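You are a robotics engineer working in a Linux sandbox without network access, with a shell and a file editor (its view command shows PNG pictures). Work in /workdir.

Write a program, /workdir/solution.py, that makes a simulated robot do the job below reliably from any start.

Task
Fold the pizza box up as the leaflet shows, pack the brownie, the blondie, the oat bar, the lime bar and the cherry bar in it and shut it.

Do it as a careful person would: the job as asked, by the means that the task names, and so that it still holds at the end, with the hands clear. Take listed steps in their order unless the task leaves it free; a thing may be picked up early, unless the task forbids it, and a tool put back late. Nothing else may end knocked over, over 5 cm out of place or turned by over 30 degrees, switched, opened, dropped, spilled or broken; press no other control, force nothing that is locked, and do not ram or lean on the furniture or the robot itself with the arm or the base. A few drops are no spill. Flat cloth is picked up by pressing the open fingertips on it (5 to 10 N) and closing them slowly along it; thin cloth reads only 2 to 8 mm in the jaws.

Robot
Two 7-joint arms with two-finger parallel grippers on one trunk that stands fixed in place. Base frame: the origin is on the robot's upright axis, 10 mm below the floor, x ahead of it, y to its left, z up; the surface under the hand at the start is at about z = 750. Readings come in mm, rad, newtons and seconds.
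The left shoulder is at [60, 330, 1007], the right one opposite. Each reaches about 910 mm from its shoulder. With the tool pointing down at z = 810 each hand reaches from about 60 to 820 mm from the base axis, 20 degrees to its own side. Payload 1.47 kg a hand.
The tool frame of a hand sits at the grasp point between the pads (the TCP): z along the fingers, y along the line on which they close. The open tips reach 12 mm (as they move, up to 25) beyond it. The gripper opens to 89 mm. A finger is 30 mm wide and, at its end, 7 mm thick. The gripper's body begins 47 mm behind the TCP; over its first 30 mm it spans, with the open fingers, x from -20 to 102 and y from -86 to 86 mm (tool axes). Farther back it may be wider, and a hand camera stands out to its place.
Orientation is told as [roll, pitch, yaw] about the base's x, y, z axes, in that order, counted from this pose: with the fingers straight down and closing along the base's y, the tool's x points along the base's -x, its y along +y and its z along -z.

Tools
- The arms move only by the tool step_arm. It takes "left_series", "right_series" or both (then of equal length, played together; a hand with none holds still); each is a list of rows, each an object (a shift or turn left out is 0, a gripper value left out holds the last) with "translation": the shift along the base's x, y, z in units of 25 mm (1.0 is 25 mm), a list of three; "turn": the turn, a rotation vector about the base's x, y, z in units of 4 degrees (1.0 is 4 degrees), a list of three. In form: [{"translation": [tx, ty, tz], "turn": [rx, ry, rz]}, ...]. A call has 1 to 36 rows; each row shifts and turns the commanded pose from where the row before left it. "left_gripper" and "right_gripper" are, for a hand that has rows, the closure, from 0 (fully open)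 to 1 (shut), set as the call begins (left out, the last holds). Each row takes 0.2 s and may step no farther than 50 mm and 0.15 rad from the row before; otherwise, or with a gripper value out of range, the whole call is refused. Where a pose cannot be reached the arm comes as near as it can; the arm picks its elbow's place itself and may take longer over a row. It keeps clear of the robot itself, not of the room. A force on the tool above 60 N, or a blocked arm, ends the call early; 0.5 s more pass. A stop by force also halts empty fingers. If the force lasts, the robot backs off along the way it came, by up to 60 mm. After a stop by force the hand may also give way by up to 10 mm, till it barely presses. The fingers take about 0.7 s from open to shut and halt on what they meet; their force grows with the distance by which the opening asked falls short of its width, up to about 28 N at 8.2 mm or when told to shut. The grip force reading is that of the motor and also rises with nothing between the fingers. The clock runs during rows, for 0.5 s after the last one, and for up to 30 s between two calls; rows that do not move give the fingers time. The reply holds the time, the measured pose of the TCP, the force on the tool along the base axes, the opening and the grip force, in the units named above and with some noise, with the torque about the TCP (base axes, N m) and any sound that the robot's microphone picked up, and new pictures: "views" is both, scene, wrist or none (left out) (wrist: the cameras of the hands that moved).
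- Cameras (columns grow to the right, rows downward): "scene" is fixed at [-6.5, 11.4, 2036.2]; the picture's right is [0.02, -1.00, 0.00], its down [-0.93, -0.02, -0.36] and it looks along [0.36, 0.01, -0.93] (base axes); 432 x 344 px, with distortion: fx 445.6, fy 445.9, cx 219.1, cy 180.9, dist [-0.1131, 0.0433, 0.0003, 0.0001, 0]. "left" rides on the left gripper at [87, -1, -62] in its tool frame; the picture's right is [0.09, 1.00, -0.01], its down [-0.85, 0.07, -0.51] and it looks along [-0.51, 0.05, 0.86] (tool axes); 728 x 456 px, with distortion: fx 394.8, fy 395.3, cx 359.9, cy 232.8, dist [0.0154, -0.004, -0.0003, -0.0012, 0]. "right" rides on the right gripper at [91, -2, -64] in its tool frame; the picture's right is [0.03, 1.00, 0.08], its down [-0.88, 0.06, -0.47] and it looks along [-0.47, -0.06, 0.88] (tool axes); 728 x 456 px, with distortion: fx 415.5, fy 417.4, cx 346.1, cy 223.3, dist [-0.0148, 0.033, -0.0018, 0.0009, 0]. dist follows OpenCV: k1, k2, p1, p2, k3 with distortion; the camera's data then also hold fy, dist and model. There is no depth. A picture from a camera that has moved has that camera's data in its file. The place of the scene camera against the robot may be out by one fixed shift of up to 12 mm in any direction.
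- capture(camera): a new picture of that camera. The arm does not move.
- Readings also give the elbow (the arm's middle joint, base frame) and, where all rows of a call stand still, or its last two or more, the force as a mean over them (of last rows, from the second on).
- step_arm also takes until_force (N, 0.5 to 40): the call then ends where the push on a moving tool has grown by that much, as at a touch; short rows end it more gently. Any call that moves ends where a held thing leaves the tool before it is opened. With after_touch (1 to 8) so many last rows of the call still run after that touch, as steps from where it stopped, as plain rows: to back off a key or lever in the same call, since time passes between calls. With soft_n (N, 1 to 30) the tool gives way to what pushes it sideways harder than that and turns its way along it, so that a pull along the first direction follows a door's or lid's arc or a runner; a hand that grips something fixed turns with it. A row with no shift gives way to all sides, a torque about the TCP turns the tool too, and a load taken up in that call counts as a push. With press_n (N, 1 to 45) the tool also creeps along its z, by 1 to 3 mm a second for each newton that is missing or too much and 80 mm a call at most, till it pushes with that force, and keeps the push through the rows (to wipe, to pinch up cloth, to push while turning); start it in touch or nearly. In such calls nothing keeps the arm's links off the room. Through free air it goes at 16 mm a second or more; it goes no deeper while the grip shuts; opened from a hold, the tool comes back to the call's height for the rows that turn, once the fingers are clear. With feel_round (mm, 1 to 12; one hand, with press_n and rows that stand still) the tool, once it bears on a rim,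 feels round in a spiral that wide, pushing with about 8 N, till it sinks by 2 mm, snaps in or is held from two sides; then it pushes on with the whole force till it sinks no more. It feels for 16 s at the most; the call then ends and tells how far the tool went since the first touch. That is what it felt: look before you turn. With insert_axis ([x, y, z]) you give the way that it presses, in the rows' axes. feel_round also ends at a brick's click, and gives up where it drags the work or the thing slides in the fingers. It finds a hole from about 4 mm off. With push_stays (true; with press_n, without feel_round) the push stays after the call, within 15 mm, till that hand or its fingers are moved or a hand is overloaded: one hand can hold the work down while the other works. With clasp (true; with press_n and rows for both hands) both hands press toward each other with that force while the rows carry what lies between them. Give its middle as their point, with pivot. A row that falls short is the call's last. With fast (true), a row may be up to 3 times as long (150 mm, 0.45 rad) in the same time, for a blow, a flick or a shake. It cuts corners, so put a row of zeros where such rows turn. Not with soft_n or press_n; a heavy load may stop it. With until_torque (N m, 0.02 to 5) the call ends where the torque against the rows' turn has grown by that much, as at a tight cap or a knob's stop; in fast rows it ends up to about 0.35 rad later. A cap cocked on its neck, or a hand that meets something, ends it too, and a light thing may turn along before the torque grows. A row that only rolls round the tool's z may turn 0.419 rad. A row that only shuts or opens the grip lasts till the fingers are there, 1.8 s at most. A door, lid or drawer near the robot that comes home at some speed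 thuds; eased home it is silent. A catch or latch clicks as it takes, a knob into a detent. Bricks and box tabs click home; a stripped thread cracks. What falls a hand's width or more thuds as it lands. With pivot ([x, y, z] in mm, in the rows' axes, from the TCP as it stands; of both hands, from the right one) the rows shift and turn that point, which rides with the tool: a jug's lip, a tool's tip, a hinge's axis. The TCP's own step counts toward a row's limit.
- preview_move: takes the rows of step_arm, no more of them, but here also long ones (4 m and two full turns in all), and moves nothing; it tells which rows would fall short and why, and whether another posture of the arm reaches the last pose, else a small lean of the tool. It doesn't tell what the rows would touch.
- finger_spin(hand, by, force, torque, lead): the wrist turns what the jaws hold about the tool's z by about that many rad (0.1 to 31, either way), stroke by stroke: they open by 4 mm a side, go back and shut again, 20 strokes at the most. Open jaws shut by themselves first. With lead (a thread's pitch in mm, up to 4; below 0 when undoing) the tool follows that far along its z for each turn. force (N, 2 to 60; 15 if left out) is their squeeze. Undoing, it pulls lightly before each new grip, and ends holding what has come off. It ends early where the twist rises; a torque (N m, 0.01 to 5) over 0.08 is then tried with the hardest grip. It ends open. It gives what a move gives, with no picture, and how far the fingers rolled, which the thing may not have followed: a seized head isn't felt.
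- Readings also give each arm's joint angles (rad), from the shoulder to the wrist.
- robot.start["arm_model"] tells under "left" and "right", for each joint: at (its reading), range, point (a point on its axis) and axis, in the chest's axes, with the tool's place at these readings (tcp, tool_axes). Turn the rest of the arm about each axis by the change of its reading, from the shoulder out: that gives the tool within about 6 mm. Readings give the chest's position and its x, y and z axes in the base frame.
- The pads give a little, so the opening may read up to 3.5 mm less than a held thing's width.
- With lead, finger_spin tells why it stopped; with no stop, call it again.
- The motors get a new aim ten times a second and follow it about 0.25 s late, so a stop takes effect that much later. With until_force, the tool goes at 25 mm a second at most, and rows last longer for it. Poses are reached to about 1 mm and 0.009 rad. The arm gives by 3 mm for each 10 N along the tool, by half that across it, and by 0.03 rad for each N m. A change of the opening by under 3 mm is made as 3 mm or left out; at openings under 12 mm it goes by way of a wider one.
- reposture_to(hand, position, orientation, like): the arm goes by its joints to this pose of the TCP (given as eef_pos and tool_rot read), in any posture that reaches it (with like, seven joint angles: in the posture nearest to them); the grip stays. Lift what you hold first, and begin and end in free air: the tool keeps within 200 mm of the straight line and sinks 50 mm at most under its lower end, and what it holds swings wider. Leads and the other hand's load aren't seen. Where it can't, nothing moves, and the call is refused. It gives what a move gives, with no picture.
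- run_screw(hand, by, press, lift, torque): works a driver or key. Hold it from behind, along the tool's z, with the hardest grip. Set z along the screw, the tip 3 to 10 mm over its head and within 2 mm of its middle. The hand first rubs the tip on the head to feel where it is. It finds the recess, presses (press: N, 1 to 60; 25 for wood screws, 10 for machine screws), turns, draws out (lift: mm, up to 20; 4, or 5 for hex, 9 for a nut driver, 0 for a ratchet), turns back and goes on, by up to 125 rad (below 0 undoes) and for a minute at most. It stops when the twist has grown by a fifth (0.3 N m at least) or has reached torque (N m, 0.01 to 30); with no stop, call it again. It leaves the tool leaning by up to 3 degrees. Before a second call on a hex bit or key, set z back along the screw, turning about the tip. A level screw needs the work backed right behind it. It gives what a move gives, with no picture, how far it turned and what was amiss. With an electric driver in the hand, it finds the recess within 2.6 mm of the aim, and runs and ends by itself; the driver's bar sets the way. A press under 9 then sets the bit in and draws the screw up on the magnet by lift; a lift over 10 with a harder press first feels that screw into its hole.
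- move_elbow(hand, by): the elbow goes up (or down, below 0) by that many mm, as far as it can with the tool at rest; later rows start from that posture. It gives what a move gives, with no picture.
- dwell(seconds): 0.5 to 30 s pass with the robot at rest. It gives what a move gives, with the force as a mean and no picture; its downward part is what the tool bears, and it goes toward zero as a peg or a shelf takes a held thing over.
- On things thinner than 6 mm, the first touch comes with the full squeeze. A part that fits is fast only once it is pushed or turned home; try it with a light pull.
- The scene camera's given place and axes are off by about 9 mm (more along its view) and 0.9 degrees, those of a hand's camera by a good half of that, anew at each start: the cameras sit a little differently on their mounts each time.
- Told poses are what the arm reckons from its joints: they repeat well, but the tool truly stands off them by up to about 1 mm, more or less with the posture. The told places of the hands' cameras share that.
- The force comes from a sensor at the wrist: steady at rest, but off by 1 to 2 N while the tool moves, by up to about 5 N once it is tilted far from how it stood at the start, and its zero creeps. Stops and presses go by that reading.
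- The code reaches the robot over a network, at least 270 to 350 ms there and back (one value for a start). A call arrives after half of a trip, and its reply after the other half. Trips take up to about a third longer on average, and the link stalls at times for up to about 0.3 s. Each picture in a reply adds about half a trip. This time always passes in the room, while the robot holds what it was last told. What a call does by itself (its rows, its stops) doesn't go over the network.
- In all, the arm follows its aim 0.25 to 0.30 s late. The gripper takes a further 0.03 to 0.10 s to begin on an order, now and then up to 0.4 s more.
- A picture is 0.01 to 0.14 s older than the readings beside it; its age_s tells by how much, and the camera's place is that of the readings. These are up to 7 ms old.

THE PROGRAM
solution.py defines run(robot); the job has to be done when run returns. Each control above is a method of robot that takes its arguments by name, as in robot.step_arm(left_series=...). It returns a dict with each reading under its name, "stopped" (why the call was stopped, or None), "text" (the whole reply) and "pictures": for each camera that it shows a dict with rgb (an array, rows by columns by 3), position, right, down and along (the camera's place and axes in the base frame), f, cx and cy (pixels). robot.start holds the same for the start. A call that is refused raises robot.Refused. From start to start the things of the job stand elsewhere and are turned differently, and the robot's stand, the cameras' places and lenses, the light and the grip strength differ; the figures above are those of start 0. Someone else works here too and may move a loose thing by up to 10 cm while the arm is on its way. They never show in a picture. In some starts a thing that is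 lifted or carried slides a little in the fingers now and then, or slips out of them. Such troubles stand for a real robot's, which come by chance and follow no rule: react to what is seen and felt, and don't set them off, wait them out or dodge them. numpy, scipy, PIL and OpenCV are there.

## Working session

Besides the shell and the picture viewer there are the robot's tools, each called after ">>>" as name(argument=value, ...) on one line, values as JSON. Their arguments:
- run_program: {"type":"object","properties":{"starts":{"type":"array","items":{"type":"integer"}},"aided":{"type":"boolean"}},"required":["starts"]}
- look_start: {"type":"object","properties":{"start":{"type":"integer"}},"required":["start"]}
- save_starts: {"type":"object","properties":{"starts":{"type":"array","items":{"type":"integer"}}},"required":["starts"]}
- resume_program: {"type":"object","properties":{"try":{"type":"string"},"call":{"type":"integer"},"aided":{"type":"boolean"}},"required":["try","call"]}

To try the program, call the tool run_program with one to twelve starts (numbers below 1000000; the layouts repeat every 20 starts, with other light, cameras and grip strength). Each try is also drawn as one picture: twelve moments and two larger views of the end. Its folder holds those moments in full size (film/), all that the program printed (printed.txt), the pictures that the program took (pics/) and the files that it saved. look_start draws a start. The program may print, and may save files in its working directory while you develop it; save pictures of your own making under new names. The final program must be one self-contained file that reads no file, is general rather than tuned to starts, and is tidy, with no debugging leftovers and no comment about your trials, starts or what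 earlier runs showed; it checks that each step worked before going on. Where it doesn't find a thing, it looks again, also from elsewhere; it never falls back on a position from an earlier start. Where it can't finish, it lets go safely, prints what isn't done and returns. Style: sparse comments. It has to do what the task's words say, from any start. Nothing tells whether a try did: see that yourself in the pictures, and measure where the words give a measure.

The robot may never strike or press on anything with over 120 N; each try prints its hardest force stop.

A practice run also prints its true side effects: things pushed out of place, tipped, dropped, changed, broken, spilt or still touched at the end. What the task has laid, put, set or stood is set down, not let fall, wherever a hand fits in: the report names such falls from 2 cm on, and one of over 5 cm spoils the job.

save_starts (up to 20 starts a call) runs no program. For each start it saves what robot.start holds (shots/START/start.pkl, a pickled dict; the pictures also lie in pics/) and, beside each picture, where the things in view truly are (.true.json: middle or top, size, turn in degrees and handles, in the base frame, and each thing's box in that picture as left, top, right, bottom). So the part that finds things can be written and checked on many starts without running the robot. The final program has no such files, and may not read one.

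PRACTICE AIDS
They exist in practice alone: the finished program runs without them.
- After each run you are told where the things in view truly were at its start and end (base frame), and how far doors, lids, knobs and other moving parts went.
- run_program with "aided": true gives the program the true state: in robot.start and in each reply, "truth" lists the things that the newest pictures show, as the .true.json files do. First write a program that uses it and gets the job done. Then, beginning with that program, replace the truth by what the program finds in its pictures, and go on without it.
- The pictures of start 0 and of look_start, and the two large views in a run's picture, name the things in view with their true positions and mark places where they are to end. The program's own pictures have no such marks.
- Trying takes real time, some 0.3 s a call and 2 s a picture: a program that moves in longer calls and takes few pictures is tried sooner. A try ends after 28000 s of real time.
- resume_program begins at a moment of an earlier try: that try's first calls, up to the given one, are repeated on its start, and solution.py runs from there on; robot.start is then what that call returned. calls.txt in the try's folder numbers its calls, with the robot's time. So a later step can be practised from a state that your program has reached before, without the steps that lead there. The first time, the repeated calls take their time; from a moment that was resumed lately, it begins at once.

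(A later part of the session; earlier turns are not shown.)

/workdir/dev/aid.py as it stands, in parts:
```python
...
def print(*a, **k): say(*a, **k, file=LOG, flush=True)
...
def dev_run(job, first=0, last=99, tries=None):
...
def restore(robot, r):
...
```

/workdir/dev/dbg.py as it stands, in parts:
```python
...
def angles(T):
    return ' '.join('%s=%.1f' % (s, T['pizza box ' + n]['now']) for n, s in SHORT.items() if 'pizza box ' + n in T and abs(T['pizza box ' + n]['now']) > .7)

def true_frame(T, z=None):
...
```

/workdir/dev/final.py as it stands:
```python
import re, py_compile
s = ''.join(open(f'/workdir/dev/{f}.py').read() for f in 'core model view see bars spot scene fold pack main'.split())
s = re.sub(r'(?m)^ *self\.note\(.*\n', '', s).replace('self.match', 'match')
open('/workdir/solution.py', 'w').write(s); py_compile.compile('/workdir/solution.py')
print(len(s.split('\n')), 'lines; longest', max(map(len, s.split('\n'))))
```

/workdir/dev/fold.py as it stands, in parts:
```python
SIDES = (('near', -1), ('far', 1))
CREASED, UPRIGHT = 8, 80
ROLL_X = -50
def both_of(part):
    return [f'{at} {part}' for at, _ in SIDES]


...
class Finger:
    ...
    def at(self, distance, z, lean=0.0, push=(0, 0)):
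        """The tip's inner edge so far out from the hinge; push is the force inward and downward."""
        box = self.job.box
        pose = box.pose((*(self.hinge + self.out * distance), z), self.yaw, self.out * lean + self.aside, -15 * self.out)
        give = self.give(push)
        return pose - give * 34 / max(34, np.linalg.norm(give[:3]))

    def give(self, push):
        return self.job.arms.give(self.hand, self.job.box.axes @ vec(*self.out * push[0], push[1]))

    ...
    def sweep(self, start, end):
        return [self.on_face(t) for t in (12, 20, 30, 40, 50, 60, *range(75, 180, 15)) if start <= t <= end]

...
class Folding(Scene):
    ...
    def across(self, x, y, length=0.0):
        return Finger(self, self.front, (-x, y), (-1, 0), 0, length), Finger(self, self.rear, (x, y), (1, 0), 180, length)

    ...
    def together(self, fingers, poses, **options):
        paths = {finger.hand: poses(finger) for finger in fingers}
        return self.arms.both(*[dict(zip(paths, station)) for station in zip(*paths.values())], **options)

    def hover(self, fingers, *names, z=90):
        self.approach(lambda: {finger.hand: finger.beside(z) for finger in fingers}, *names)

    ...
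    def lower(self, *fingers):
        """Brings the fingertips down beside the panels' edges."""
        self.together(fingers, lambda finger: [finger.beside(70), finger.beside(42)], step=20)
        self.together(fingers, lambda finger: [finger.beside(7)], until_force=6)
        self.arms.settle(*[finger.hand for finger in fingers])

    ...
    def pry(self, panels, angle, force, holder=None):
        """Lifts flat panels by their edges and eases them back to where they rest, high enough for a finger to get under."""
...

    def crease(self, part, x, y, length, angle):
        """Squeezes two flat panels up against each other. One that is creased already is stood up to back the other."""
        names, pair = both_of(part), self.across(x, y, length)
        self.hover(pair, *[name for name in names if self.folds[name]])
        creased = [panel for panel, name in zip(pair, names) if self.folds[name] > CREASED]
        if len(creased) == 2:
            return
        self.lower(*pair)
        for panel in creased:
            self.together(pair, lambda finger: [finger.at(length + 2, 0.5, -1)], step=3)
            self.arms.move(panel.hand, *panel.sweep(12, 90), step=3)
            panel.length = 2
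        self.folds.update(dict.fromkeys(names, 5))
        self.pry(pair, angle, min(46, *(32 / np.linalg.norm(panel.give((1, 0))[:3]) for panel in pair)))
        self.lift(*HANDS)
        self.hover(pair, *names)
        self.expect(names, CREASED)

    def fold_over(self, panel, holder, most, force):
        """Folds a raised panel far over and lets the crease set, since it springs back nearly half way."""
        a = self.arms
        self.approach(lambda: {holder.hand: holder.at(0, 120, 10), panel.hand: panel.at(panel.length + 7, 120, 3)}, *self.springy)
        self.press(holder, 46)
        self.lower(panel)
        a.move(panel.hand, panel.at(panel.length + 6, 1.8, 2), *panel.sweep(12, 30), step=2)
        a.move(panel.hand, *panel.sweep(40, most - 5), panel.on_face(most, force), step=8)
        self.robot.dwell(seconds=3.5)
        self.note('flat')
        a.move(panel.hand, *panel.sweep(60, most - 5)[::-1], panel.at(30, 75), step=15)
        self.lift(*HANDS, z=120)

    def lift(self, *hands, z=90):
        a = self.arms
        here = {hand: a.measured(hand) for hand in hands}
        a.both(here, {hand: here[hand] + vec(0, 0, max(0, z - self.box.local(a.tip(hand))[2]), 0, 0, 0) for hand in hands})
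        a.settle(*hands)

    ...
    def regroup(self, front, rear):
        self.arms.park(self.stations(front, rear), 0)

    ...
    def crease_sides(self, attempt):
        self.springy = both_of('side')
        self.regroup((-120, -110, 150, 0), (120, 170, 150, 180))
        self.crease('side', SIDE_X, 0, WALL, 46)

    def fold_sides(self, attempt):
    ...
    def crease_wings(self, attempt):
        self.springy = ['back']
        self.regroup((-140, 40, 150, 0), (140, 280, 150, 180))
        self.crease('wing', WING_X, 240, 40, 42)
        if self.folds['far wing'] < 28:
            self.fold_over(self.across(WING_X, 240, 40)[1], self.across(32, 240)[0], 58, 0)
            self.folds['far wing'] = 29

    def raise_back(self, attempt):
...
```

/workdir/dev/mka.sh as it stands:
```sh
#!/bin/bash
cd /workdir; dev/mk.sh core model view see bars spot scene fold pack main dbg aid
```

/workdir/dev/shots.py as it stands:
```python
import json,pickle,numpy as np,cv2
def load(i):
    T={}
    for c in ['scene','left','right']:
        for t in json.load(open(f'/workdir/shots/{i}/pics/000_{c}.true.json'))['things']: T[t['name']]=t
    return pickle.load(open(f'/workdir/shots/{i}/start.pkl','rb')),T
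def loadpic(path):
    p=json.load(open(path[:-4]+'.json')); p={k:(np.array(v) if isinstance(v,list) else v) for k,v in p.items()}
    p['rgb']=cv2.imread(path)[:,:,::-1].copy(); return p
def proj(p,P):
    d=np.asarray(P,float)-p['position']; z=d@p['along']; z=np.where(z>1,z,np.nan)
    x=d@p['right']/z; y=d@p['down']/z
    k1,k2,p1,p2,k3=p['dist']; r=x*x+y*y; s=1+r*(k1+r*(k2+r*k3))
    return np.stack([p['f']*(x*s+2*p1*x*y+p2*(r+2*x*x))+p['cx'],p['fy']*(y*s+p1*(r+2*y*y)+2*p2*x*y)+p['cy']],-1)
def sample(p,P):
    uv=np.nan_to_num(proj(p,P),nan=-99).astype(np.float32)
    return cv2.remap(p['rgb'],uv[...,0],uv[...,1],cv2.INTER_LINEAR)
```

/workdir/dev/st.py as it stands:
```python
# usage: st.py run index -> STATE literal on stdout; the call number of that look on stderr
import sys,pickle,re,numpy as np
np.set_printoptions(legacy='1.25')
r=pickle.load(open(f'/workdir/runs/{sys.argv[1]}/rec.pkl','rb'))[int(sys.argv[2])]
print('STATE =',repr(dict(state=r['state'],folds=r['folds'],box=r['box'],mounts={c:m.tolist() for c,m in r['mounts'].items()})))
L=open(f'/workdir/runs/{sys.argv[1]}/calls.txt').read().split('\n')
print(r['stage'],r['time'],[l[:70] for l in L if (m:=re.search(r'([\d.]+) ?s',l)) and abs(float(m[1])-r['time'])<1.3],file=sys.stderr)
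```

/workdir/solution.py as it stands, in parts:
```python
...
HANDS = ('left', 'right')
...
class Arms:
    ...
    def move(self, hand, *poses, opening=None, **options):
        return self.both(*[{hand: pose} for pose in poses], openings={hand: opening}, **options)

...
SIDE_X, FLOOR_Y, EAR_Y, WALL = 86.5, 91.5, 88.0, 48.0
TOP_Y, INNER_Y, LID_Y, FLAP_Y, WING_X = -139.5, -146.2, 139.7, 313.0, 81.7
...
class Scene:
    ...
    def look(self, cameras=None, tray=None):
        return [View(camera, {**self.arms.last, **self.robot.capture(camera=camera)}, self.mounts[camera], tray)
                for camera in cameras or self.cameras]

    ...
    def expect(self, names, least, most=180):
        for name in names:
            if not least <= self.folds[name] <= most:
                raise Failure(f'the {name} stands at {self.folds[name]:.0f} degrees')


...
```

View /workdir/v/w120a.png

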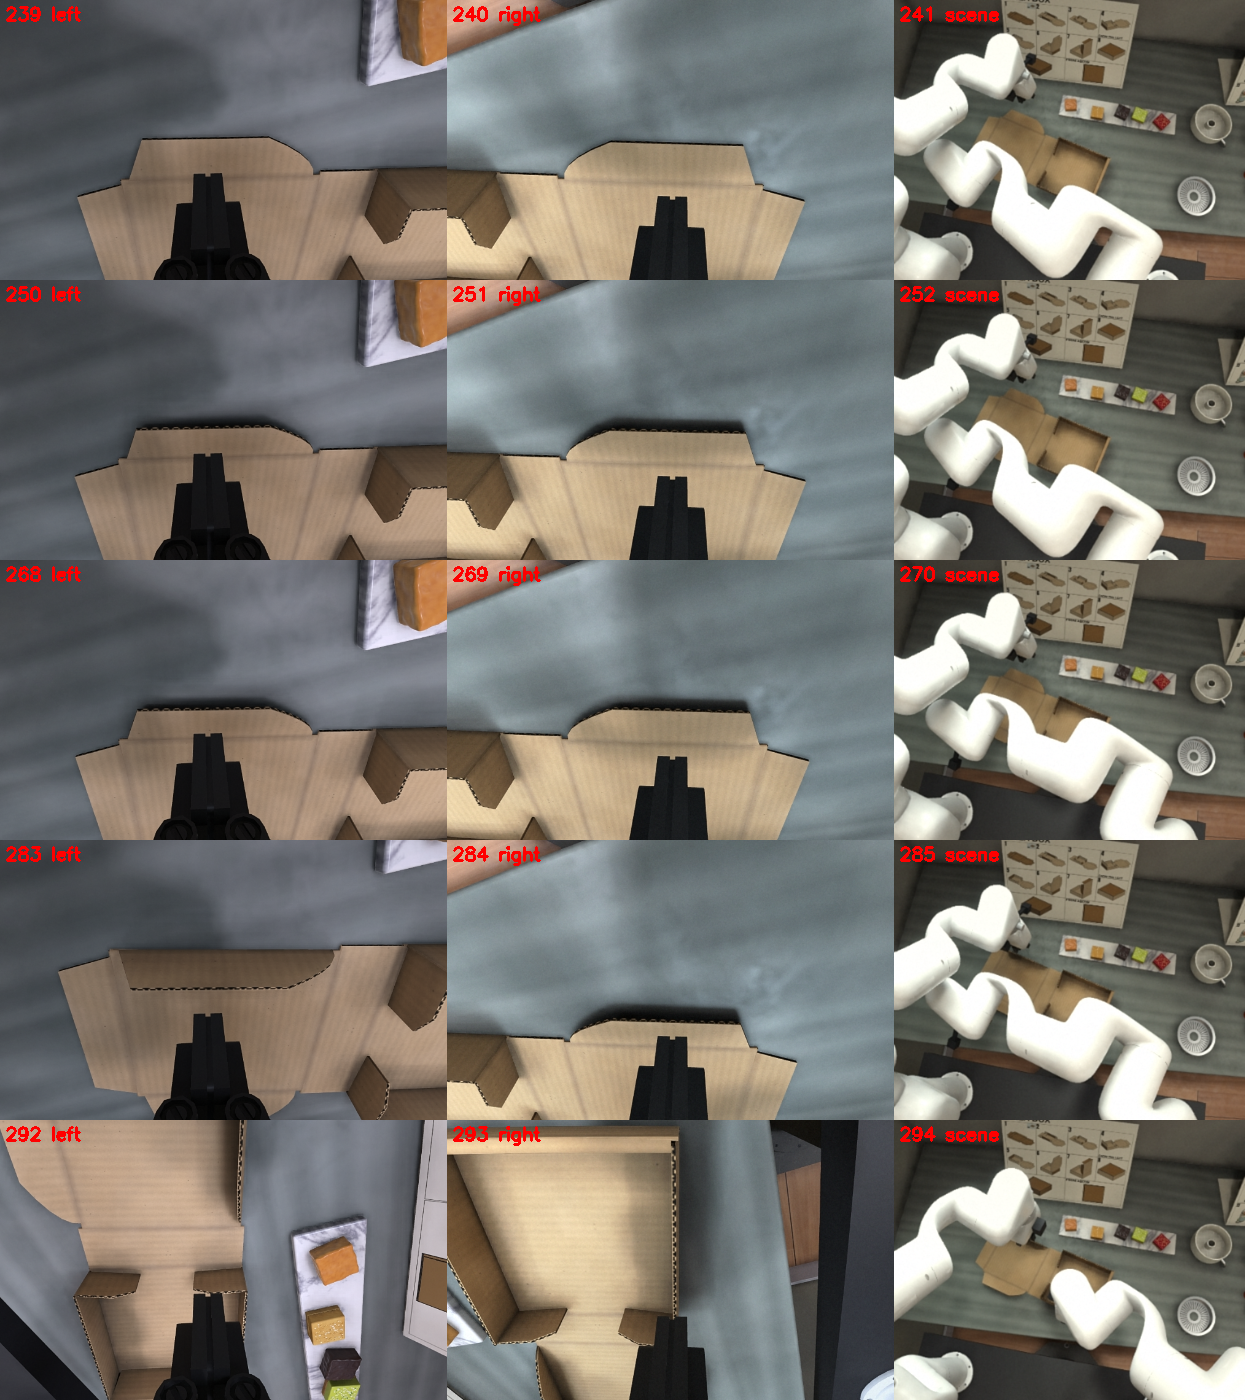

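```bash
cd /workdir; cat dev/at_wing.txt; echo ----; cat dev/from_wings.txt; echo ----; cat dev/mk.sh; echo ----; cat dev/view.py; echo ----; cat dev/lab.py; echo; cat dev/t_gauge.py
```

```text
class Old(Dev):
    def hoist(self, back, *angles):
        super().hoist(back, *angles)
        return [back.at(195 * cosd(t), 180 * sind(t), 22) for t in (10, 20, 30, 42)]

def run(robot):
    j = restore(robot, STATE); a = j.arms
    if OLD: j.__class__ = Old
    z = j.box.origin[2]
    j.look(); j.box = true_frame(j.T, z); j.box.origin += j.box.axes[:, 1] * DY
    j.folds.update({'far wing': 12})
    j.note('start', True)
    j.lift_by_wing()
    a.move(j.rear, j.from_rear(FLOOR_Y).at(150, 200))
    j.note('free', True)
    say(angles(j.T))
----
def run(robot):
    j = restore(robot, STATE); a = j.arms
    z = j.box.origin[2]
    j.look(); j.box = true_frame(j.T, z)
    j.folds.update({'near side': 92, 'far side': 92, 'front': 90, 'top': 90, 'inner': 90, 'near wing': 22, 'far wing': 12,
                    'near back ear': 95, 'far back ear': 95, 'near front ear': 90, 'far front ear': 90})
    del STEPS[10:15]
    dev_run(j, 6, 10, 3)
----
#!/bin/bash
# usage: mk.sh files... <<< run body
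cd /workdir; (for f in "$@"; do cat dev/$f.py; done; echo; echo; cat) > solution.py; python3 -m py_compile solution.py
----


def tint(rgb):
    return (rgb[..., 0] - rgb[..., 2]) / (rgb[..., 0] + rgb[..., 2] + 20)


def hue(rgb):
    warm = rgb[..., :2].max(-1)
    return (warm - rgb[..., 2]) / (warm + rgb[..., 2] + 20)


def light(rgb):
    return np.log(rgb.mean(-1) + 15)


def cake(rgb):
    """High for all that is dark or has a strong warm colour, low for marble and steel."""
    return rgb[..., :2].max(-1) - 2 * rgb[..., 2]


def sample(image, uv):
    if not uv.size:
        return np.zeros(uv.shape[:-1] + image.shape[2:])
    uv = np.float32(uv)
    return cv2.remap(image, uv[..., 0], uv[..., 1], cv2.INTER_LINEAR, borderMode=cv2.BORDER_REPLICATE)


def edges(image, uv, normals, reach):
    """Where the image drops most along each normal, within reach pixels, and by how much."""
    steps = np.linspace(-1, 1, 41) * reach[:, None]
    gap = np.maximum(1, reach / 15)[:, None]
    inner, outer = (sample(image, uv[:, None] + normals[:, None] * (steps + d)[..., None]) for d in (-gap, gap))
    best = (np.arange(len(uv)), np.argmax(inner - outer, 1))
    return uv + normals * steps[best][:, None], (inner - outer)[best] * (best[1] % 40 > 0)


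def robot_balls(reading, camera):
    """Balls [x, y, z, radius] that cover the arms."""
    balls = []
    for hand in HANDS:
        axes = Rotation.from_euler('xyz', reading[hand + '_tool_rot']).as_matrix() @ DOWN
        opening = reading[hand + '_opening']
        parts = [(0, s * (opening / 2 + out), tip_reach(opening) - back, radius) for s in (-1, 1)
                 for out, back, radius in ((0, 6, 18), (2, 25, 19), (5, 45, 22), (10, 65, 26))]
        if hand != camera:
            parts += [(0, 0, -85, 60), (50, 0, -80, 30), (95, 0, -75, 40), (0, 0, -150, 60), (0, 0, -230, 80)]
        parts = np.array(parts)
        balls += list(np.c_[parts[:, :3] @ axes.T + reading[hand + '_eef_pos'], parts[:, 3]])
        if camera == 'scene':
            balls += list(np.linspace(balls[-1] + vec(0, 0, 60, 0), vec(*reading[hand + '_elbow'], 80), 6))
    return np.array(balls)


class View:
    def __init__(self, camera, reading, mount, tray=None):
        self.camera, self.picture, self.tray = camera, reading['pictures'][camera], tray
        self.rgb = cv2.GaussianBlur(np.asarray(self.picture['rgb'], np.float32), (0, 0), 0.6)
        self.warmth = self.rgb @ np.float32([1, 0, -0.8])
        self.balls = robot_balls(reading, camera)
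        self.correct(mount)

    def correct(self, mount):
        """Applies the shift and turn by which the camera sits off its given place, and its arm's shift along the table."""
        axes = np.array([self.picture[k] for k in ('right', 'down', 'along')])
        self.position, self.axes = self.picture['position'] + mount[:3] @ axes + lifted(mount[6:], 0), turn(mount[3:6]) @ axes

    def project(self, points):
        p = self.picture
        d = (points - self.position) @ self.axes.T
        x, y = (np.clip(d[..., i] / np.maximum(d[..., 2], 5), -50, 50) for i in (0, 1))
        k1, k2, p1, p2, k3 = p['dist']
        r = np.minimum(x * x + y * y, 1.5)
        s = 1 + r * (k1 + r * (k2 + r * k3)) + 2 * (p1 * y + p2 * x) * (r < 1.5)
        return np.stack([p['f'] * (x * s + p2 * r) + p['cx'], p['fy'] * (y * s + p1 * r) + p['cy']], -1)

    def scale(self, points):
        """Pixels per mm."""
        return self.picture['f'] / np.maximum((points - self.position) @ self.axes[2], 5)

    def shows(self, points):
        uv = self.project(points)
        seen = np.all((uv > 4) & (uv < vec(*self.warmth.shape[::-1]) - 5), -1)
        rays, distance = unit(points - self.position), np.linalg.norm(points - self.position, axis=-1)
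        for ball in self.balls:
            centre = ball[:3] - self.position
            along = rays @ centre
            seen &= (along < 0) | (along > distance) | (centre @ centre - along ** 2 > ball[3] ** 2)
        if self.tray:
            at_rim = points + rays * (self.tray.origin[2] + WALL + CARD - points[..., 2:]) / rays[..., 2:]
            seen &= (inside_tray(self.tray, points) > 0) == (inside_tray(self.tray, at_rim) > 0)
        return seen


class Outline:
    """The edges of the box that stand against the background in one view."""

    def __init__(self, view, frame, folds, spacing=5.0):
        self.view = view
        self.mask = np.zeros(view.warmth.shape, np.uint8)
        parts = []
        for i, (spin, shift, panel) in enumerate(zip(*folded(*folds.items()), PANELS.values())):
            eye = (frame.local(view.position) - shift) @ spin
            face = CARD * (eye[2] > CARD / 2)
            corners = view.project(frame.world(lifted(panel[3], face) @ spin.T + shift))
            cv2.fillPoly(self.mask, [np.int32(corners * 8)], 255, shift=3)
            points, outward = rim(np.array(panel[3], float), spacing)
            rim_shows = (np.sum((eye[:2] - points) * outward, 1) > 0) & (outward @ spin[2, :2] > 0.6)
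            parts.append(np.c_[points, np.where(rim_shows, CARD - face, face), lifted(outward, 0), np.full(len(points), i)])
        parts = np.vstack(parts)
        self.flat, self.panel = parts[:, :3], parts[:, 6].astype(int)
        points = self.points(frame, folds)
        uv = view.project(points)
        out, along = (view.project(self.points(frame, folds, d)) - uv for d in (parts[:, 3:6], np.cross((0, 0, 1), parts[:, 3:6])))
        normals = unit(along[:, ::-1] * (1, -1))
        width = np.sum(out * normals, 1)
        self.normals = normals * np.sign(width)[:, None]
        covered = sample(self.mask, uv[:, None] + self.normals[:, None] * vec(2.5, 4)[:, None]).max(1) > 64
        glare = sample(view.rgb, uv[:, None] - 3 * self.normals[:, None])[:, 0, 2] > 235
        keep = view.shows(points) & ~covered & ~glare & (np.abs(width) > 0.15 * view.scale(points))
        self.flat, self.panel, self.normals = self.flat[keep], self.panel[keep], self.normals[keep]

    def points(self, frame, folds, off=0.0):
        spins, shifts = folded(*folds.items())
        return frame.world(np.einsum('nij,nj->ni', spins[self.panel], self.flat + off) + shifts[self.panel])

    def measure(self, frame, folds, reach):
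        points = self.points(frame, folds)
        self.found, strength = edges(self.view.warmth, self.view.project(points), self.normals,
                                     np.maximum(2.5, reach * self.view.scale(points)))
        self.sharp = strength > 8

    def misses(self, frame, folds):
        return np.sum((self.view.project(self.points(frame, folds)) - self.found) * self.normals, 1)

    def evidence(self, frame, folds):
        """How much more of the outline lies on an edge than off one; edges that coincide count once."""
        self.measure(frame, folds, 3.0)
        points = self.points(frame, folds)
        uv = self.view.project(points)
        crowd = np.maximum(0, 1 - np.linalg.norm(uv[:, None] - uv, axis=-1) / (8 * self.view.scale(points))).sum(1)
        return np.sum((1.6 * self.sharp - 0.6) / crowd)
----
import sys,pickle,glob,time; sys.path.insert(0,'/workdir/dev')
from shots import load
import os
for _f in ('core','dbg','model','view','see','bars','spot'):
    if os.path.exists(f'/workdir/dev/{_f}.py'): exec(compile(open(f'/workdir/dev/{_f}.py').read(),_f,'exec'))
def recs(path): return pickle.load(open(path+'/rec.pkl','rb'))
def tru(r): return {t['name']:t for t in r.get('truth') or []}
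NAMES=('brownie','blondie','oat bar','lime bar','cherry bar')
def shot(i):
    s,T=load(i); F=true_frame(T); F.origin[2]-=.3; M=pickle.load(open('/workdir/dev/mounts.pkl','rb'))[i]
    for k in range(i%20,80,20):
        for n,t in load(k)[1].items(): T.setdefault(n,t)
    return [View(c,s,np.r_[M[c],0,0][:8]) for c in ('left','right','scene')],F,T
def draw(o,F,folds,scale=1):
    im=np.uint8(o.view.picture['rgb'])[:,:,::-1].copy()
    im=cv2.resize(im,None,fx=scale,fy=scale,interpolation=cv2.INTER_AREA if scale<1 else cv2.INTER_CUBIC)
    m=getattr(o,'matched',np.ones(len(o.flat),bool))
    for p,k in zip(o.view.project(o.points(F,folds)),m): cv2.circle(im,tuple(np.int32(((p+.5)*scale-.5)*8)),9,(255,0,0) if k else (0,0,255),-1,cv2.LINE_AA,3)
    return im if o.view.camera=='scene' else im[::-1,::-1]
def sheet(ims,cols,path='/workdir/v/b.png'):
    W=max(i.shape[1] for i in ims);H=max(i.shape[0] for i in ims)
    ims=[cv2.copyMakeBorder(np.ascontiguousarray(i),0,H-i.shape[0],0,W-i.shape[1],0) for i in ims]
    while len(ims)%cols: ims.append(np.zeros_like(ims[0]))
    cv2.imwrite(path,np.vstack([np.hstack(ims[i:i+cols]) for i in range(0,len(ims),cols)]))
def views_of(r,mounts=None):
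    out=[]
    for c,s in r['shots']:
        s=dict(s,pictures={k:dict(p,rgb=cv2.imdecode(p['rgb'],1)) for k,p in s['pictures'].items()})
        out.append(View(c,s,np.r_[(mounts or r['mounts'])[c],0,0][:8]))
    return out

exec(open('/workdir/dev/lab.py').read())
from multiprocessing import Pool
def true_folds(told,mirror):
    L,R=('near','far')[::mirror]
    m={'Ls':L+' side','Rs':R+' side','Lfe':L+' front ear','Rfe':R+' front ear','Lbe':L+' back ear','Rbe':R+' back ear','fw':'front','wt':'top','iw':'inner','bw':'back','lid':'lid','Lw':L+' wing','Rw':R+' wing','fl':'flap'}
    return {m[k]:v for k,v in told.items()}
def looks(run):
    told={}
    for i,r in enumerate(recs('/workdir/runs/'+run)):
        told.update({s:r['T']['pizza box '+n]['now'] for n,s in SHORT.items() if 'pizza box '+n in r['T']})
        if r['box'] and 'free' in r and r['stage']!='survey':
            G=true_frame(r['T'],r['box'][2])
            if G: yield run,i,r,G,{**r['folds'],**true_folds(told,r['box'][4])}
def apart(a,b):
    c=lifted(rectangle(-135,135,-190,350),0); return np.linalg.norm(a.world(c)-b.world(c),axis=1).max()
def one(x):
    run,i,r,G,folds=x; views=views_of(r); t0=time.time()
    F,f,ok=track_box(views,G,folds)
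    out='%s %d %s ok%.2f'%(run[:3]+run[9:],i,r['stage'][:10],ok)
    part={'fold_sides':['side','ear'],'fold_ears':['side','ear'],'crease_wings':['wing'],'crease_back':['wing','back'],'raise_back':['wing','back'],'fold_flap':['flap','back'],'fold_wings':['wing','flap']}.get(r['stage'],[])
    for n in PANELS:
        if any(n.endswith(p) for p in part):
            t=folds.get(n,0); res=[]
            for wrong in (0,95) if n!='back' else (0,40):
                res.append(likeliest(views,F,{**folds,n:wrong},[{n:a} for a in (range(-50 if 'ear' in n else 0,111,5) if n!='back' else np.arange(0,60,1.5))])[n])
            if max(abs(v-t) for v in res)>8: out+=' %s %d:%d/%d'%(''.join(w[0] for w in n.split()),t,*res)
    rng=np.random.default_rng(i); bad=[]
    for d in (20,50,100):
        a=rng.uniform(0,360); H=Frame(*(G.origin+vec(d*cosd(a),d*sind(a),0)),G.yaw+rng.uniform(-5,5),G.mirror)
        K,_,k=track_box(views,H,folds)
        if apart(K,G)>6: bad.append('%d:%.2f'%(d,k))
    return out+(' LOST '+' '.join(bad) if bad else '')
if __name__=='__main__':
    L=[x for run in sys.argv[1:] for x in looks(run)]
    t0=time.time()
    with Pool(4) as p:
        for l in p.map(one,L): print(l)
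    print((time.time()-t0)*4/len(L))
```

```bash
cd /workdir && for d in runs/1[01][0-9]_* runs/12[0-6]_*; do [ -f $d/log.txt ] && awk -v d=$d '/^crease_wings|^crease_sides/{s=$1} /^(raise_back|fold_|lock|pack|shut|crease_front|survey)/{s=""} s && /(nw|ns):/ && /(Lw|Ls|Rw|Rs)=/ {sub(/.*\] [-0-9.]+ /,""); print d, s, $0}' $d/log.txt; done | sed 's/runs\///' | cut -c1-110 | sort -k2,2 -s | column -c 200 | head -90
```

```text
bash: column: command not found
```

```bash
cd /workdir && for d in runs/10[5-9]_* runs/11[0-9]_* runs/12[0-6]_*; do [ -f $d/log.txt ] && awk -v d=$d '/^crease_wings/{s=$1} /^(raise_back|fold_|lock|pack|shut|crease_front|survey)/{s=""} s && /nw:/ && /(Lw|Rw)=/ {sub(/.*\] [-0-9.]+ /,""); print d, $0}' $d/log.txt; done | sed 's/runs\///' | cut -c1-70 | paste - - ; echo; ls runs | grep -E '^12[2-4]'; tail -c 2500 runs/124*/solution.py | head -c 1800; cat runs/128_start120/pics/251_right.json | head -c 900
```

```text
105_start12 Rw=19 nw:17 fw:18	108_start32 Lw=56 Rw=50 nw:55 fw:61
108_start42 Lw=23 Rw=19 nw:22 fw:25	108_start47 Lw=23 Rw=18 nw:20 fw:17
108_start51 Lw=19 Rw=18 nw:15 fw:15	108_start66 Lw=20 Rw=19 nw:19 fw:17
114_start101 Lw=13 nw:10 fw:16	124_start104 Ls=91 Rs=91 Lbe=99 Rbe=94 Lw=24 Rw=10 nw:22 fw:8
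125_start21 Lw=12 nw:10 fw:17	125_start32 Rw=13 nw:9 fw:17

122_start104
123_start104
124_start104
[l[:400] for l in job.arms.last['text'].split('\n') if 'reach' in l]); job.note('failed', True)
                if not isinstance(e, (Failure, job.robot.Refused)): attempt = 99; break
        else: attempt = 99
        if attempt == 99: say('GAVE UP'); job.withdraw(); break
    else: say('DONE')
    pickle.dump(REC, open('rec.pkl', 'wb'))


def restore(robot, r):
    j = Dev(robot); a = j.arms; s = r['state']
    a.aim = {h: a.aim[h] - a.give(h, a.force(h)) for h in HANDS}
    j.mounts = {c: vec(*m, 0, 0)[:8] for c, m in r['mounts'].items()}; j.folds = dict(r['folds']); j.box = Frame(*r['box'])
    j.front, j.rear = HANDS[::-j.box.mirror]; a.level = j.box.origin[2]
    j.springy = s.get('springy', ())
    j.goal, j.leaflet, j.slab, j.cameras = Frame(*s.get('goal', r['box'])), Frame(*s['leaflet']), Block(*s['slab']), s['cameras']
    for b in s['packed']: j.count_in(Block(*b))
    return j



STATE = {'state': {'goal': (420.0, -44.0, 739.8250161850038, 2.0, 1), 'leaflet': (782.0816769356453, 0.0, 0.0, -3.0, 1), 'slab': (698.0816769356453, -6.465991664776147, 751.8250161850038, 2.1291111229807242, (71.06052323207234, 430.83051124625695, 0.0)), 'packed': [], 'cameras': ('left', 'right', 'scene'), 'springy': ['front']}, 'folds': {'floor': 0, 'front': 0, 'top': 0, 'inner': 0, 'back': 0, 'lid': 0, 'flap': 0, 'near side': 92, 'near front ear': 95, 'near back ear': 95, 'near wing': 0, 'far side': 92, 'far front ear': 95, 'far back ear': 95, 'far wing': 0}, 'box': (423.0669032881067, -43.030335747408614, 739.814330182662, 1.7185805711417315, 1), 'mounts': {'left': [-3.922717159621815, 1.4667571844372607, -3.8662567815476567, 0.2788171671546792, 0.04423653937084181, -0.11842697291265089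, -0.09393282419516469, -0.661054833371267], 'right': [3.5558334678918135, -4.339734798961936, {"position": [205.3, 290.3, 929.0], "right": [0.228, 0.9733, -0.025], "down": [0.8214, -0.1784, 0.5416], "along": [0.5228, -0.1441, -0.8402], "f": 439.1, "cx": 373.3, "cy": 227.6, "fy": 438.5, "dist": [-0.0136, -0.0138, -0.0001, -0.0007, 0], "model": "radial", "age_s": 0.031}
```

```bash
cd /workdir && for r in 128_start121 113_start101; do echo == $r; grep -n -i -B14 -A2 "stop\|limit" runs/$r/calls.txt | cut -c1-150 | head -22; done; grep -v "^  L" runs/114_start101/log.txt | sed -n 1,14p | cut -c1-200; grep -h "^  flat" runs/1[01][0-9]_*/log.txt runs/12[0-6]_*/log.txt | grep "s=" | cut -c1-130 | head -50
```

```text
== 128_start121
== 113_start101
survey 
  err [-0.   0.5  0.8] ('left', 'right', 'scene') slab [612.6   8.3 754.8] [ 72.9 406.1   0. ] 0.83 goal [ 372.  -112.   742.8] 2.0 leaflet 724.6168770584757 5.0
crease_sides 
  loaded [-0.7 -0.9] [-148.8    0.9   -0.9] F[-37  -1   2] [148.9   0.8  -0.6] F[36  1  3]  
  pry [-144.8    1.6   20.4] F[ 0 -1  0] [147.1  -2.6  21.1] F[0 0 0] Ls=22 Rs=20 
fold_sides 
  flat [-64.6  -0.3  11.7] F[-9 -2 36] [48.6  1.9  3.4] F[-4  4 44] Ls=162 Lfe=-79 Lbe=-79 
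  flat [-51.9   0.    4.3] F[-3 -9 40] [69.7 -0.1 16.2] F[ 5  2 36] Ls=94 Rs=162 Lfe=-44 Rfe=-79 Lbe=-44 Rbe=-79 
fold_ears 
  ear flat [-65.1 -50.5   9.2] F[1 0 0] [-1.9 82.6  3.3] F[ 0  1 38] Ls=87 Rs=94 Lfe=170 
  ear flat [ 63.4 -50.3   8.8] F[-3  0  0] [-1.8 82.6  3.3] F[ 0  1 37] Rs=83 Lfe=97 Rfe=172 
  ear flat [ -1.  -80.1   4.4] F[-4  2 41] [-64.6  51.5   8.2] F[0 0 0] Rfe=96 Lbe=169 
  ear flat [ -0.7 -80.3   4.4] F[-3  2 40] [63.8 51.6  8.3] F[-3  1  2] Rs=86 Rbe=172 
crease_front 
  flat [-67.4   0.3  15.8] F[-6 -2 33] [47.7  1.3  3.9] F[-6  3 42] Ls=161 Lfe=-79 Lbe=-79  
  flat [-50.7  -2.6   4.6] F[ 1 -3 40] [70.  -0.4 17.4] F[ 7  0 38] Ls=93 Rs=162 Lfe=-43 Rfe=-79 Lbe=-43 Rbe=-79  
  flat [-67.7   0.1  13.7] F[-2  4 21] [48.6  1.4  4.4] F[-4  3 42] Rs=161 Rfe=-79 Rbe=-79  
  flat [-52.4  -2.1   4.1] F[ 1 -3 42] [64.6  0.1 17.3] F[ 0  4 38] Ls=162 Rs=94 Lfe=-79 Rfe=-44 Lbe=-79 Rbe=-44  
  flat [-68.4   0.7  16.5] F[-12  -2  33] [48.4  2.1  3.9] F[-4  3 39] Ls=161 Lfe=-79 Lbe=-79  
  flat [-52.2  -1.3   4.4] F[ 2 -2 41] [67.2  0.5 16.9] F[ 1  5 39] Ls=93 Rs=162 Lfe=-43 Rfe=-79 Lbe=-43 Rbe=-79  
  flat [-68.3   0.7  16.6] F[-10  -3  36] [47.8  2.4  3.9] F[-4  4 42] Ls=161 Lfe=-79 Lbe=-79  
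  flat [-51.8  -1.7   4.4] F[ 2 -3 42] [68.8  0.2 16.6] F[ 3  4 39] Ls=93 Rs=162 Lfe=-43 Rfe=-79 Lbe=-43 Rbe=-79  
  flat [-67.3   0.3  17.6] F[-8 -1 33] [48.5  1.6  4.5] F[-3  1 41] Ls=161 Lfe=-79 Lbe=-79  
  flat [-54.1  -1.6   4. ] F[ 1 -1 39] [70.9 -1.3 17. ] F[ 9 -1 33] Ls=93 Rs=161 Lfe=-43 Rfe=-79 Lbe=-43 Rbe=-79  
  flat [-66.5   0.5  11.1] F[-5  2 22] [52.1  0.4  4.3] F[ 1  0 37] Ls=161 Lfe=-78 Lbe=-78  
  flat [-54.2   0.2   4.2] F[ 3 -1 38] [63.4  2.6  4.3] F[ 0  3 24] Ls=94 Lfe=-43 Lbe=-43  
  flat [-67.1  -0.6  11.1] F[-3  1 23] [50.5  0.4  4.6] F[-1  1 38] Ls=161 Lfe=-79 Lbe=-79  
  flat [-52.7  -0.4   4.3] F[ 2 -2 40] [62.2  2.7  4.2] F[ 0  4 24] Ls=96 Lfe=-45 Lbe=-45  
  flat [-67.1  -0.   11.1] F[-5  1 25] [49.8  1.6  4.4] F[-1  0 39] Ls=161 Lfe=-79 Lbe=-79  
  flat [-53.1  -0.5   4.1] F[ 1 -1 41] [62.5  2.9  4.1] F[ 0  3 23] Ls=96 Lfe=-45 Lbe=-45  
  flat [-67.9  -0.   11. ] F[-5  2 24] [49.6  0.7  4.5] F[-1  1 39] Ls=161 Lfe=-79 Lbe=-79  
  flat [-51.9  -0.3   4.3] F[ 2 -2 38] [63.   2.3  4.3] F[-1  4 25] Ls=96 Lfe=-45 Lbe=-45  
  flat [-62.3   0.4  11.8] F[ 1  3 21] [52.3  0.8  4.1] F[ 3 -1 38] Ls=161 Lfe=-78 Lbe=-78  
  flat [-54.1   0.2   4.3] F[-2 -2 42] [64.4  0.3 11.2] F[ 2  2 34] Ls=94 Rs=162 Lfe=-43 Rfe=-79 Lbe=-43 Rbe=-79  
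  flat [-64.9   0.1  12.1] F[-4  3 25] [49.6  0.6  4.6] F[-1  0 40] Ls=161 Lfe=-79 Lbe=-79  
  flat [-52.8  -0.9   4.1] F[ 0 -4 43] [64.4 -0.6 12.2] F[ 1  2 34] Ls=94 Rs=162 Lfe=-44 Rfe=-79 Lbe=-44 Rbe=-79  
  flat [-67.2   1.9  15.6] F[-4  2 26] [48.6  2.5  4.1] F[-3  1 39] Rs=161 Rfe=-79 Rbe=-79  
  flat [-52.   -2.4   4.4] F[ 1 -3 42] [65.4 -0.5 16.8] F[ 1  2 39] Ls=162 Rs=94 Lfe=-79 Rfe=-44 Lbe=-79 Rbe=-44  
  flat [-67.1   0.4  16.5] F[-10  -1  34] [49.1  2.3  4.2] F[-3  2 37] Ls=161 Lfe=-79 Lbe=-79  
  flat [-53.8  -1.    4.6] F[ 1 -1 40] [67.9  0.2 16.8] F[ 2  4 40] Ls=94 Rs=162 Lfe=-44 Rfe=-79 Lbe=-44 Rbe=-79  
  flat [-66.8   0.3  14.5] F[-7  0 29] [48.7  1.7  4.2] F[-3  2 41] Ls=161 Lfe=-79 Lbe=-79  
  flat [-52.8  -1.7   4.5] F[ 1 -2 41] [69.3 -0.1 16.9] F[ 4  3 39] Ls=94 Rs=162 Lfe=-44 Rfe=-79 Lbe=-44 Rbe=-79  
  flat [-65.7  -0.4  10.8] F[-5  1 24] [52.6  0.4  4.2] F[ 2 -1 38] Ls=161 Lfe=-79 Lbe=-79  
  flat [-54.7   2.6   4.2] F[-4  0 46] [67.4 -0.4 11.4] F[ 6 -1 29] Ls=94 Rs=162 Lfe=-44 Rfe=-79 Lbe=-44 Rbe=-79  
  flat [-64.7   0.6  12.2] F[-3  2 21] [49.7  1.   4.3] F[-2  2 40] Ls=161 Lfe=-79 Lbe=-79  
  flat [-52.2  -2.3   4.1] F[ 2 -1 42] [67.1 -1.3 11. ] F[ 5 -2 31] Ls=94 Rs=162 Lfe=-44 Rfe=-79 Lbe=-44 Rbe=-79  
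  flat [-61.6   0.8  12.5] F[ 3  3 21] [52.5  0.2  3.9] F[ 2 -1 39] Ls=161 Lfe=-78 Lbe=-78  
  flat [-54.1  -0.    4.3] F[-3 -1 44] [65.   0.6 11.7] F[ 3  1 33] Ls=94 Rs=162 Lfe=-43 Rfe=-79 Lbe=-43 Rbe=-79  
  flat [-67.7   0.4  16.6] F[-10  -2  36] [48.3  1.3  4.7] F[-3  3 41] Ls=161 Lfe=-79 Lbe=-79 
  flat [-51.9  -2.6   4.6] F[ 2 -4 42] [68.2  0.3 18. ] F[ 4  3 41] Ls=94 Rs=162 Lfe=-44 Rfe=-79 Lbe=-44 Rbe=-79 
  flat [-65.9   0.7  12.5] F[-6  2 28] [49.3  1.   4.3] F[-3  1 41] Rs=161 Rfe=-79 Rbe=-79 ['ELBOW 421']
  flat [-53.2  -2.2   4.2] F[ 1 -2 41] [66.   0.8 15.8] F[ 1  2 35] Ls=162 Rs=94 Lfe=-79 Rfe=-44 Lbe=-79 Rbe=-44 
  flat [-68.8   0.   16.2] F[-12  -1  34] [48.8  1.6  4.1] F[-3  3 39] Ls=161 Lfe=-79 Lbe=-79 
  flat [-53.6  -1.1   4.4] F[ 2 -2 39] [67.1  1.1 16.6] F[ 1  6 40] Ls=94 Rs=162 Lfe=-44 Rfe=-79 Lbe=-44 Rbe=-79 
  flat [-67.    0.3  16.8] F[-8 -1 33] [49.   1.2  4.5] F[-4  3 42] Ls=161 Lfe=-79 Lbe=-79 
  flat [-52.8  -2.    4.3] F[ 1 -1 38] [71.2 -0.2 16.1] F[ 9  0 35] Ls=93 Rs=162 Lfe=-43 Rfe=-79 Lbe=-43 Rbe=-79 
  flat [-65.2   0.4  10.7] F[-6  1 25] [54.3  2.1  4.3] F[ 3 -1 39] Ls=161 Lfe=-79 Lbe=-79 
  flat [-47.9   3.2   4.4] F[ 0  0 30] [63.2  2.3  4.3] F[ 0  3 25] Ls=94 Rs=8 Lfe=-44 Lbe=-44 
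  flat [-65.6  -0.   12. ] F[-5  1 26] [50.   0.8  4.2] F[ 0  1 39] Ls=161 Lfe=-79 Lbe=-79 
  flat [-51.6   2.2   4.4] F[-1 -3 47] [67.3 -0.8 11.3] F[ 6 -1 30] Ls=96 Rs=162 Lfe=-45 Rfe=-79 Lbe=-45 Rbe=-79 
  flat [-64.5   0.1  11.9] F[-4  0 25] [50.3  0.8  4.3] F[-1  1 39] Ls=161 Lfe=-79 Lbe=-79 
  flat [-53.   -1.7   4.2] F[ 2 -1 40] [67.8 -1.3 11.2] F[ 6 -2 29] Ls=94 Rs=161 Lfe=-44 Rfe=-79 Lbe=-44 Rbe=-79 
  flat [-64.6   0.3  11.7] F[-3  0 25] [50.   1.2  4. ] F[-1  1 39] Ls=161 Lfe=-79 Lbe=-79 
  flat [-52.5  -1.9   4.3] F[ 2 -1 40] [64.4  0.1 11.4] F[ 0  3 33] Ls=94 Rs=162 Lfe=-44 Rfe=-79 Lbe=-44 Rbe=-79 
```

```bash
cd /workdir && dev/mka.sh <<'E'
def run(robot): dev_run(Dev(robot), 0, 1)
E
echo built
```

```text
built
```

>>> run_program(starts=[120], aided=true)

```text
start 120: the program ran to its end; ended at 110 s after 56 calls; force stops 0; side effects: none; picture: runs/129_start120/film.png
truly, at the start (base frame, mm): pizza box middle [399.0, 26.0, 751.0], turned 6.0 degrees; brownie middle [606.0, -131.0, 773.0], turned 163.0 degrees; pizza box inside top [399.0, 28.0, 753.0], turned 6.0 degrees; blondie middle [589.0, -47.0, 774.0], turned 0.0 degrees; oat bar middle [603.0, 47.0, 773.0], turned 12.0 degrees; lime bar middle [606.0, -191.0, 773.0], turned 77.0 degrees; cherry bar middle [594.0, -268.0, 773.0], turned -38.0 degrees; pizza box right back ear middle [497.0, 153.0, 751.0], turned to 0.0 degrees (shut 90.0, open 0.0); pizza box back wall middle [387.0, 141.0, 751.0], turned to -0.0 degrees (shut 90.0, open 0.0); pizza box right side middle [509.0, 38.0, 751.0], turned to 0.0 degrees (shut 90.0, open 0.0); spouted juice bowl middle [603.0, -447.0, 778.0], turned -45.0 degrees; pizza box right lid wing middle [475.0, 265.0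, 751.0], turned to 0.0 degrees (shut 90.0, open 0.0); pizza box lid middle [375.0, 251.0, 751.0], turned to 0.0 degrees (shut 90.0, open 0.0); pulp strainer middle [365.0, -404.0, 762.0], turned -53.0 degrees; pizza box left back ear middle [277.0, 129.0, 751.0], turned to 0.0 degrees (shut 90.0, open 0.0); pizza box left side middle [289.0, 14.0, 751.0], turned to 0.0 degrees (shut 90.0, open 0.0)
truly, at the end (base frame, mm): pizza box middle [371.0, 4.0, 751.0], turned -15.0 degrees; brownie middle [606.0, -131.0, 773.0], turned 163.0 degrees; pizza box inside top [372.0, 6.0, 753.0], turned -15.0 degrees; blondie middle [589.0, -47.0, 774.0], turned 0.0 degrees; oat bar middle [603.0, 47.0, 773.0], turned 12.0 degrees; lime bar middle [606.0, -191.0, 773.0], turned 77.0 degrees; cherry bar middle [594.0, -268.0, 773.0], turned -38.0 degrees; pizza box left side middle [266.0, 32.0, 759.0], turned to 19.3 degrees (shut 90.0, open 0.0); pizza box right side middle [477.0, -23.0, 760.0], turned to 20.7 degrees (shut 90.0, open 0.0); marble slab middle [603.0, -119.0, 756.0], turned -91.0 degrees; pizza box right back ear middle [506.0, 88.0, 760.0], turned to 0.0 degrees (shut 90.0, open 0.0); pizza box left back ear middle [295.0, 144.0, 759.0], turned to 0.1 degrees (shut 90.0, open 0.0); pizza box left front ear middle [236.0, -81.0, 759.0], turned to 0.0 degrees (shut 90.0, open 0.0); pizza box right front ear middle [447.0, -137.0, 760.0], turned to 0.0 degrees (shut 90.0, open 0.0); pizza box back wall middle [401.0, 116.0, 751.0], turned to -0.0 degrees (shut 90.0, open 0.0); pizza box front wall middle [342.0, -108.0, 751.0], turned to 0.2 degrees (shut 90.0, open 0.0)
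truly, parts that move: pizza box right back ear turns from 90 (shut) to 0 (open) degrees: 0 at the start, 0 to 0 on the way, 0 at the end; pizza box back wall turns from 90 (shut) to 0 (open) degrees: -0 at the start, -0 to -0 on the way, -0 at the end; pizza box right side turns from 90 (shut) to 0 (open) degrees: 0 at the start, 0 to 20.7 on the way, 20.7 at the end; pizza box right lid wing turns from 90 (shut) to 0 (open) degrees: 0 at the start, 0 to 0 on the way, 0 at the end; pizza box lid turns from 90 (shut) to 0 (open) degrees: 0 at the start, 0 to 0 on the way, 0 at the end; pizza box left back ear turns from 90 (shut) to 0 (open) degrees: 0 at the start, 0 to 0.1 on the way, 0.1 at the end; pizza box left side turns from 90 (shut) to 0 (open) degrees: 0 at the start, 0 to 19.3 on the way, 19.3 at the end; pizza box inner wall turns from 90 (shut) to 0 (open) degrees: 0 at the start, 0 to 0 on the way, -0 at the end
DONE
```

```bash
cd /workdir && for r in 128_start121 113_start101; do echo == $r; sed -n 62,118p runs/$r/calls.txt | awk '{printf "%s:%s:%s ", $1,$2,substr($4,1,4)}'; echo; done
```

```text
== 128_start121
62:130.1:step 63:130.5:capt 64:131.0:capt 65:131.6:capt 66:135.6:step 67:137.5:step 68:139.8:step 69:141.1:step 70:143.1:step 71:145.4:step 72:149.5:step 73:154.3:step 74:158.7:dwel 75:162.1:step 76:163.8:step 77:165.3:step 78:165.7:capt 79:166.2:capt 80:166.8:capt 81:170.2:step 82:171.9:step 83:174.2:step 84:175.3:step 85:178.5:step 86:179.7:step 87:184.3:step 88:190.3:step 89:191.8:repo 90:193.1:repo 91:194.2:step 92:194.7:capt 93:195.2:capt 94:195.8:capt 95:204.0:step 96:205.4:repo 97:207.4:step 98:207.9:capt 99:208.5:capt 100:209.1:capt 101:212.3:step 102:212.7:capt 103:213.3:capt 104:213.9:capt 105:216.7:step 106:218.4:step 107:220.7:step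 108:221.9:step 109:223.8:step 110:226.1:step 111:230.4:step 112:235.1:step 113:239.6:dwel 114:242.9:step 115:244.7:step 116:246.2:step 117:246.5:capt 118:247.1:capt 
== 113_start101
62:128.0:step 63:129.2:step 64:130.8:step 65:133.1:step 66:134.3:step 67:136.1:step 68:138.3:step 69:142.6:step 70:147.2:step 71:151.5:dwel 72:154.9:step 73:156.7:step 74:158.3:step 75:159.5:step 76:161.2:step 77:163.2:step 78:164.3:step 79:167.4:step 80:168.5:step 81:172.9:step 82:178.8:step 83:180.3:repo 84:181.4:repo 85:182.5:step 86:182.8:capt 87:183.3:capt 88:183.7:capt 89:192.0:step 90:193.3:repo 91:195.1:step 92:195.4:capt 93:195.9:capt 94:196.4:capt 95:200.8:step 96:202.0:step 97:203.7:step 98:205.9:step 99:207.1:step 100:208.9:step 101:211.3:step 102:215.5:step 103:220.2:step 104:224.5:dwel 105:227.7:step 106:229.3:step 107:231.5:step 108:232.8:step 109:234.4:step 110:236.2:step 111:237.2:step 112:239.1:step 113:242.1:step 114:247.1:step 115:252.1:step 116:256.4:dwel 117:259.9:step 118:261.5:step 
```

```bash
cd /workdir && cp dev/fold.py dev/old_fold10.py && python3 - <<'E'
p='dev/fold.py'; s=open(p).read()
def rep(a,b):
    global s
    assert s.count(a)==1,(s.count(a),a); s=s.replace(a,b)
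i=s.index("    def crease(self, part"); j=s.index("    def fold_over(")
s=s[:i]+'''    def pry_pair(self, pair, names, angle):
        """Squeezes two flat panels up against each other."""
        self.folds.update(dict.fromkeys(names, 5))
        self.pry(pair, angle, min(46, *(32 / np.linalg.norm(panel.give((1, 0))[:3]) for panel in pair)))
        self.lift(*HANDS)
        self.hover(pair, *names)

'''+s[j:]
rep("def fold_over(self, panel, holder, most, force):","def fold_over(self, panel, holder, most, force, flat=False):")
rep("""        self.lower(panel)
        a.move(panel.hand, panel.at(panel.length + 6""","""        self.lower(panel)
        if flat:
            self.pry([panel], 42, 21, holder)
        a.move(panel.hand, panel.at(panel.length + 6""")
rep("""        self.springy = both_of('side')
        self.regroup((-120, -110, 150, 0), (120, 170, 150, 180))
        self.crease('side', SIDE_X, 0, WALL, 46)
""",'''        """A side that is creased already is stood up to back the other."""
        names, sides = both_of('side'), self.across(SIDE_X, 0, WALL)
        self.springy = names
        self.regroup((-120, -110, 150, 0), (120, 170, 150, 180))
        self.hover(sides, *[name for name in names if self.folds[name]])
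        creased = [side for side, name in zip(sides, names) if self.folds[name] > CREASED]
        if len(creased) == 2:
            return
        self.lower(*sides)
        for side in creased:
            self.together(sides, lambda finger: [finger.at(WALL + 2, 0.5, -1)], step=3)
            self.arms.move(side.hand, *side.sweep(12, 90), step=3)
            side.length = 2
        self.pry_pair(sides, names, 46)
        self.expect(names, CREASED)
''')
rep("""        self.springy = ['back']
        self.regroup((-140, 40, 150, 0), (140, 280, 150, 180))
        self.crease('wing', WING_X, 240, 40, 42)
        if self.folds['far wing'] < 28:
            self.fold_over(self.across(WING_X, 240, 40)[1], self.across(32, 240)[0], 58, 0)
            self.folds['far wing'] = 29
""",'''        """Leaves both wings sloping, so that a finger gets under them."""
        names, wings, self.springy = both_of('wing'), self.across(WING_X, 240, 40), ['back']
        self.regroup((-140, 40, 150, 0), (140, 280, 150, 180))
        self.hover(wings, *[name for name in names if self.folds[name]])
        if max(self.folds[name] for name in names) < CREASED:
            self.lower(*wings)
            self.pry_pair(wings, names, 42)
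        for name, wing, holder in zip(names, wings, self.across(32, 240)[::-1]):
            if self.folds[name] < 28:
                self.fold_over(wing, holder, 58, 0, flat=attempt and self.folds[name] < SLOPING)
                self.folds[name] = 29
        self.hover(wings, *names)
        self.expect(names, SLOPING)
''')
rep("CREASED, UPRIGHT = 8, 80","CREASED, SLOPING, UPRIGHT = 8, 15, 80")
open(p,'w').write(s)
E
grep -n "self.crease(" dev/{fold,pack,scene}.py; python3 -c "
import pickle; print(len(pickle.load(open('/workdir/runs/129_start120/rec.pkl','rb'))))"; cat runs/129_start120/log.txt | cut -c1-160
cat > dev/at_120.txt <<'E'
def run(robot):
    j = restore(robot, STATE); a = j.arms
    z = j.box.origin[2]
    j.look(); j.box = true_frame(j.T, z); say(angles(j.T))
    j.folds.update({'near side': 92, 'far side': 92, 'front': 90, 'top': 90, 'inner': 90, 'near wing': 5, 'far wing': 5,
                    'near back ear': 95, 'far back ear': 95, 'near front ear': 95, 'far front ear': 95})
    dev_run(j, 6, 9, 3)
E
(python3 dev/st.py 129_start120 -1; cat dev/at_120.txt) | dev/mka.sh
```

```text
8
survey 
  err [0.8 0.5 0.7] ('left', 'right', 'scene') slab [ 602.8 -118.4  762.7] [ 78.6 404.1   0. ] 0.93 goal [372.    4.  750.7] -14.0 leaflet 706.7714742688559 1.5
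crease_sides 
  L4 t=60 ok 0.97 moved 1.2 err [ 0.7 -0.2] -0.1 
  L5 t=76 ok 0.96 moved 1.5 err [0.3 0.7] 0.0 
  L6 t=85 ok 0.72 moved 2.9 err [0.5 0.6] -0.5 
  loaded [-0.2 -2.2] [-149.7    0.3    0.7] F[-42  -2   5] [148.8  -0.1  -0. ] F[41  2  6]  
  pry [-146.5    2.9   20.6] F[0 0 0] [146.9  -1.4  20. ] F[0 0 0] Ls=19 Rs=21 
  L7 t=109 ok 0.88 moved 4.6 err [ 1.2 -0.3] 0.0  ns:17 fs:20crease_sides 108.7 ['52 107.6 s step_arm', '53 108.7 s step_arm', '54 109.0 s capture', '55 109.5 s capture', '56 110.0 s capture']
```

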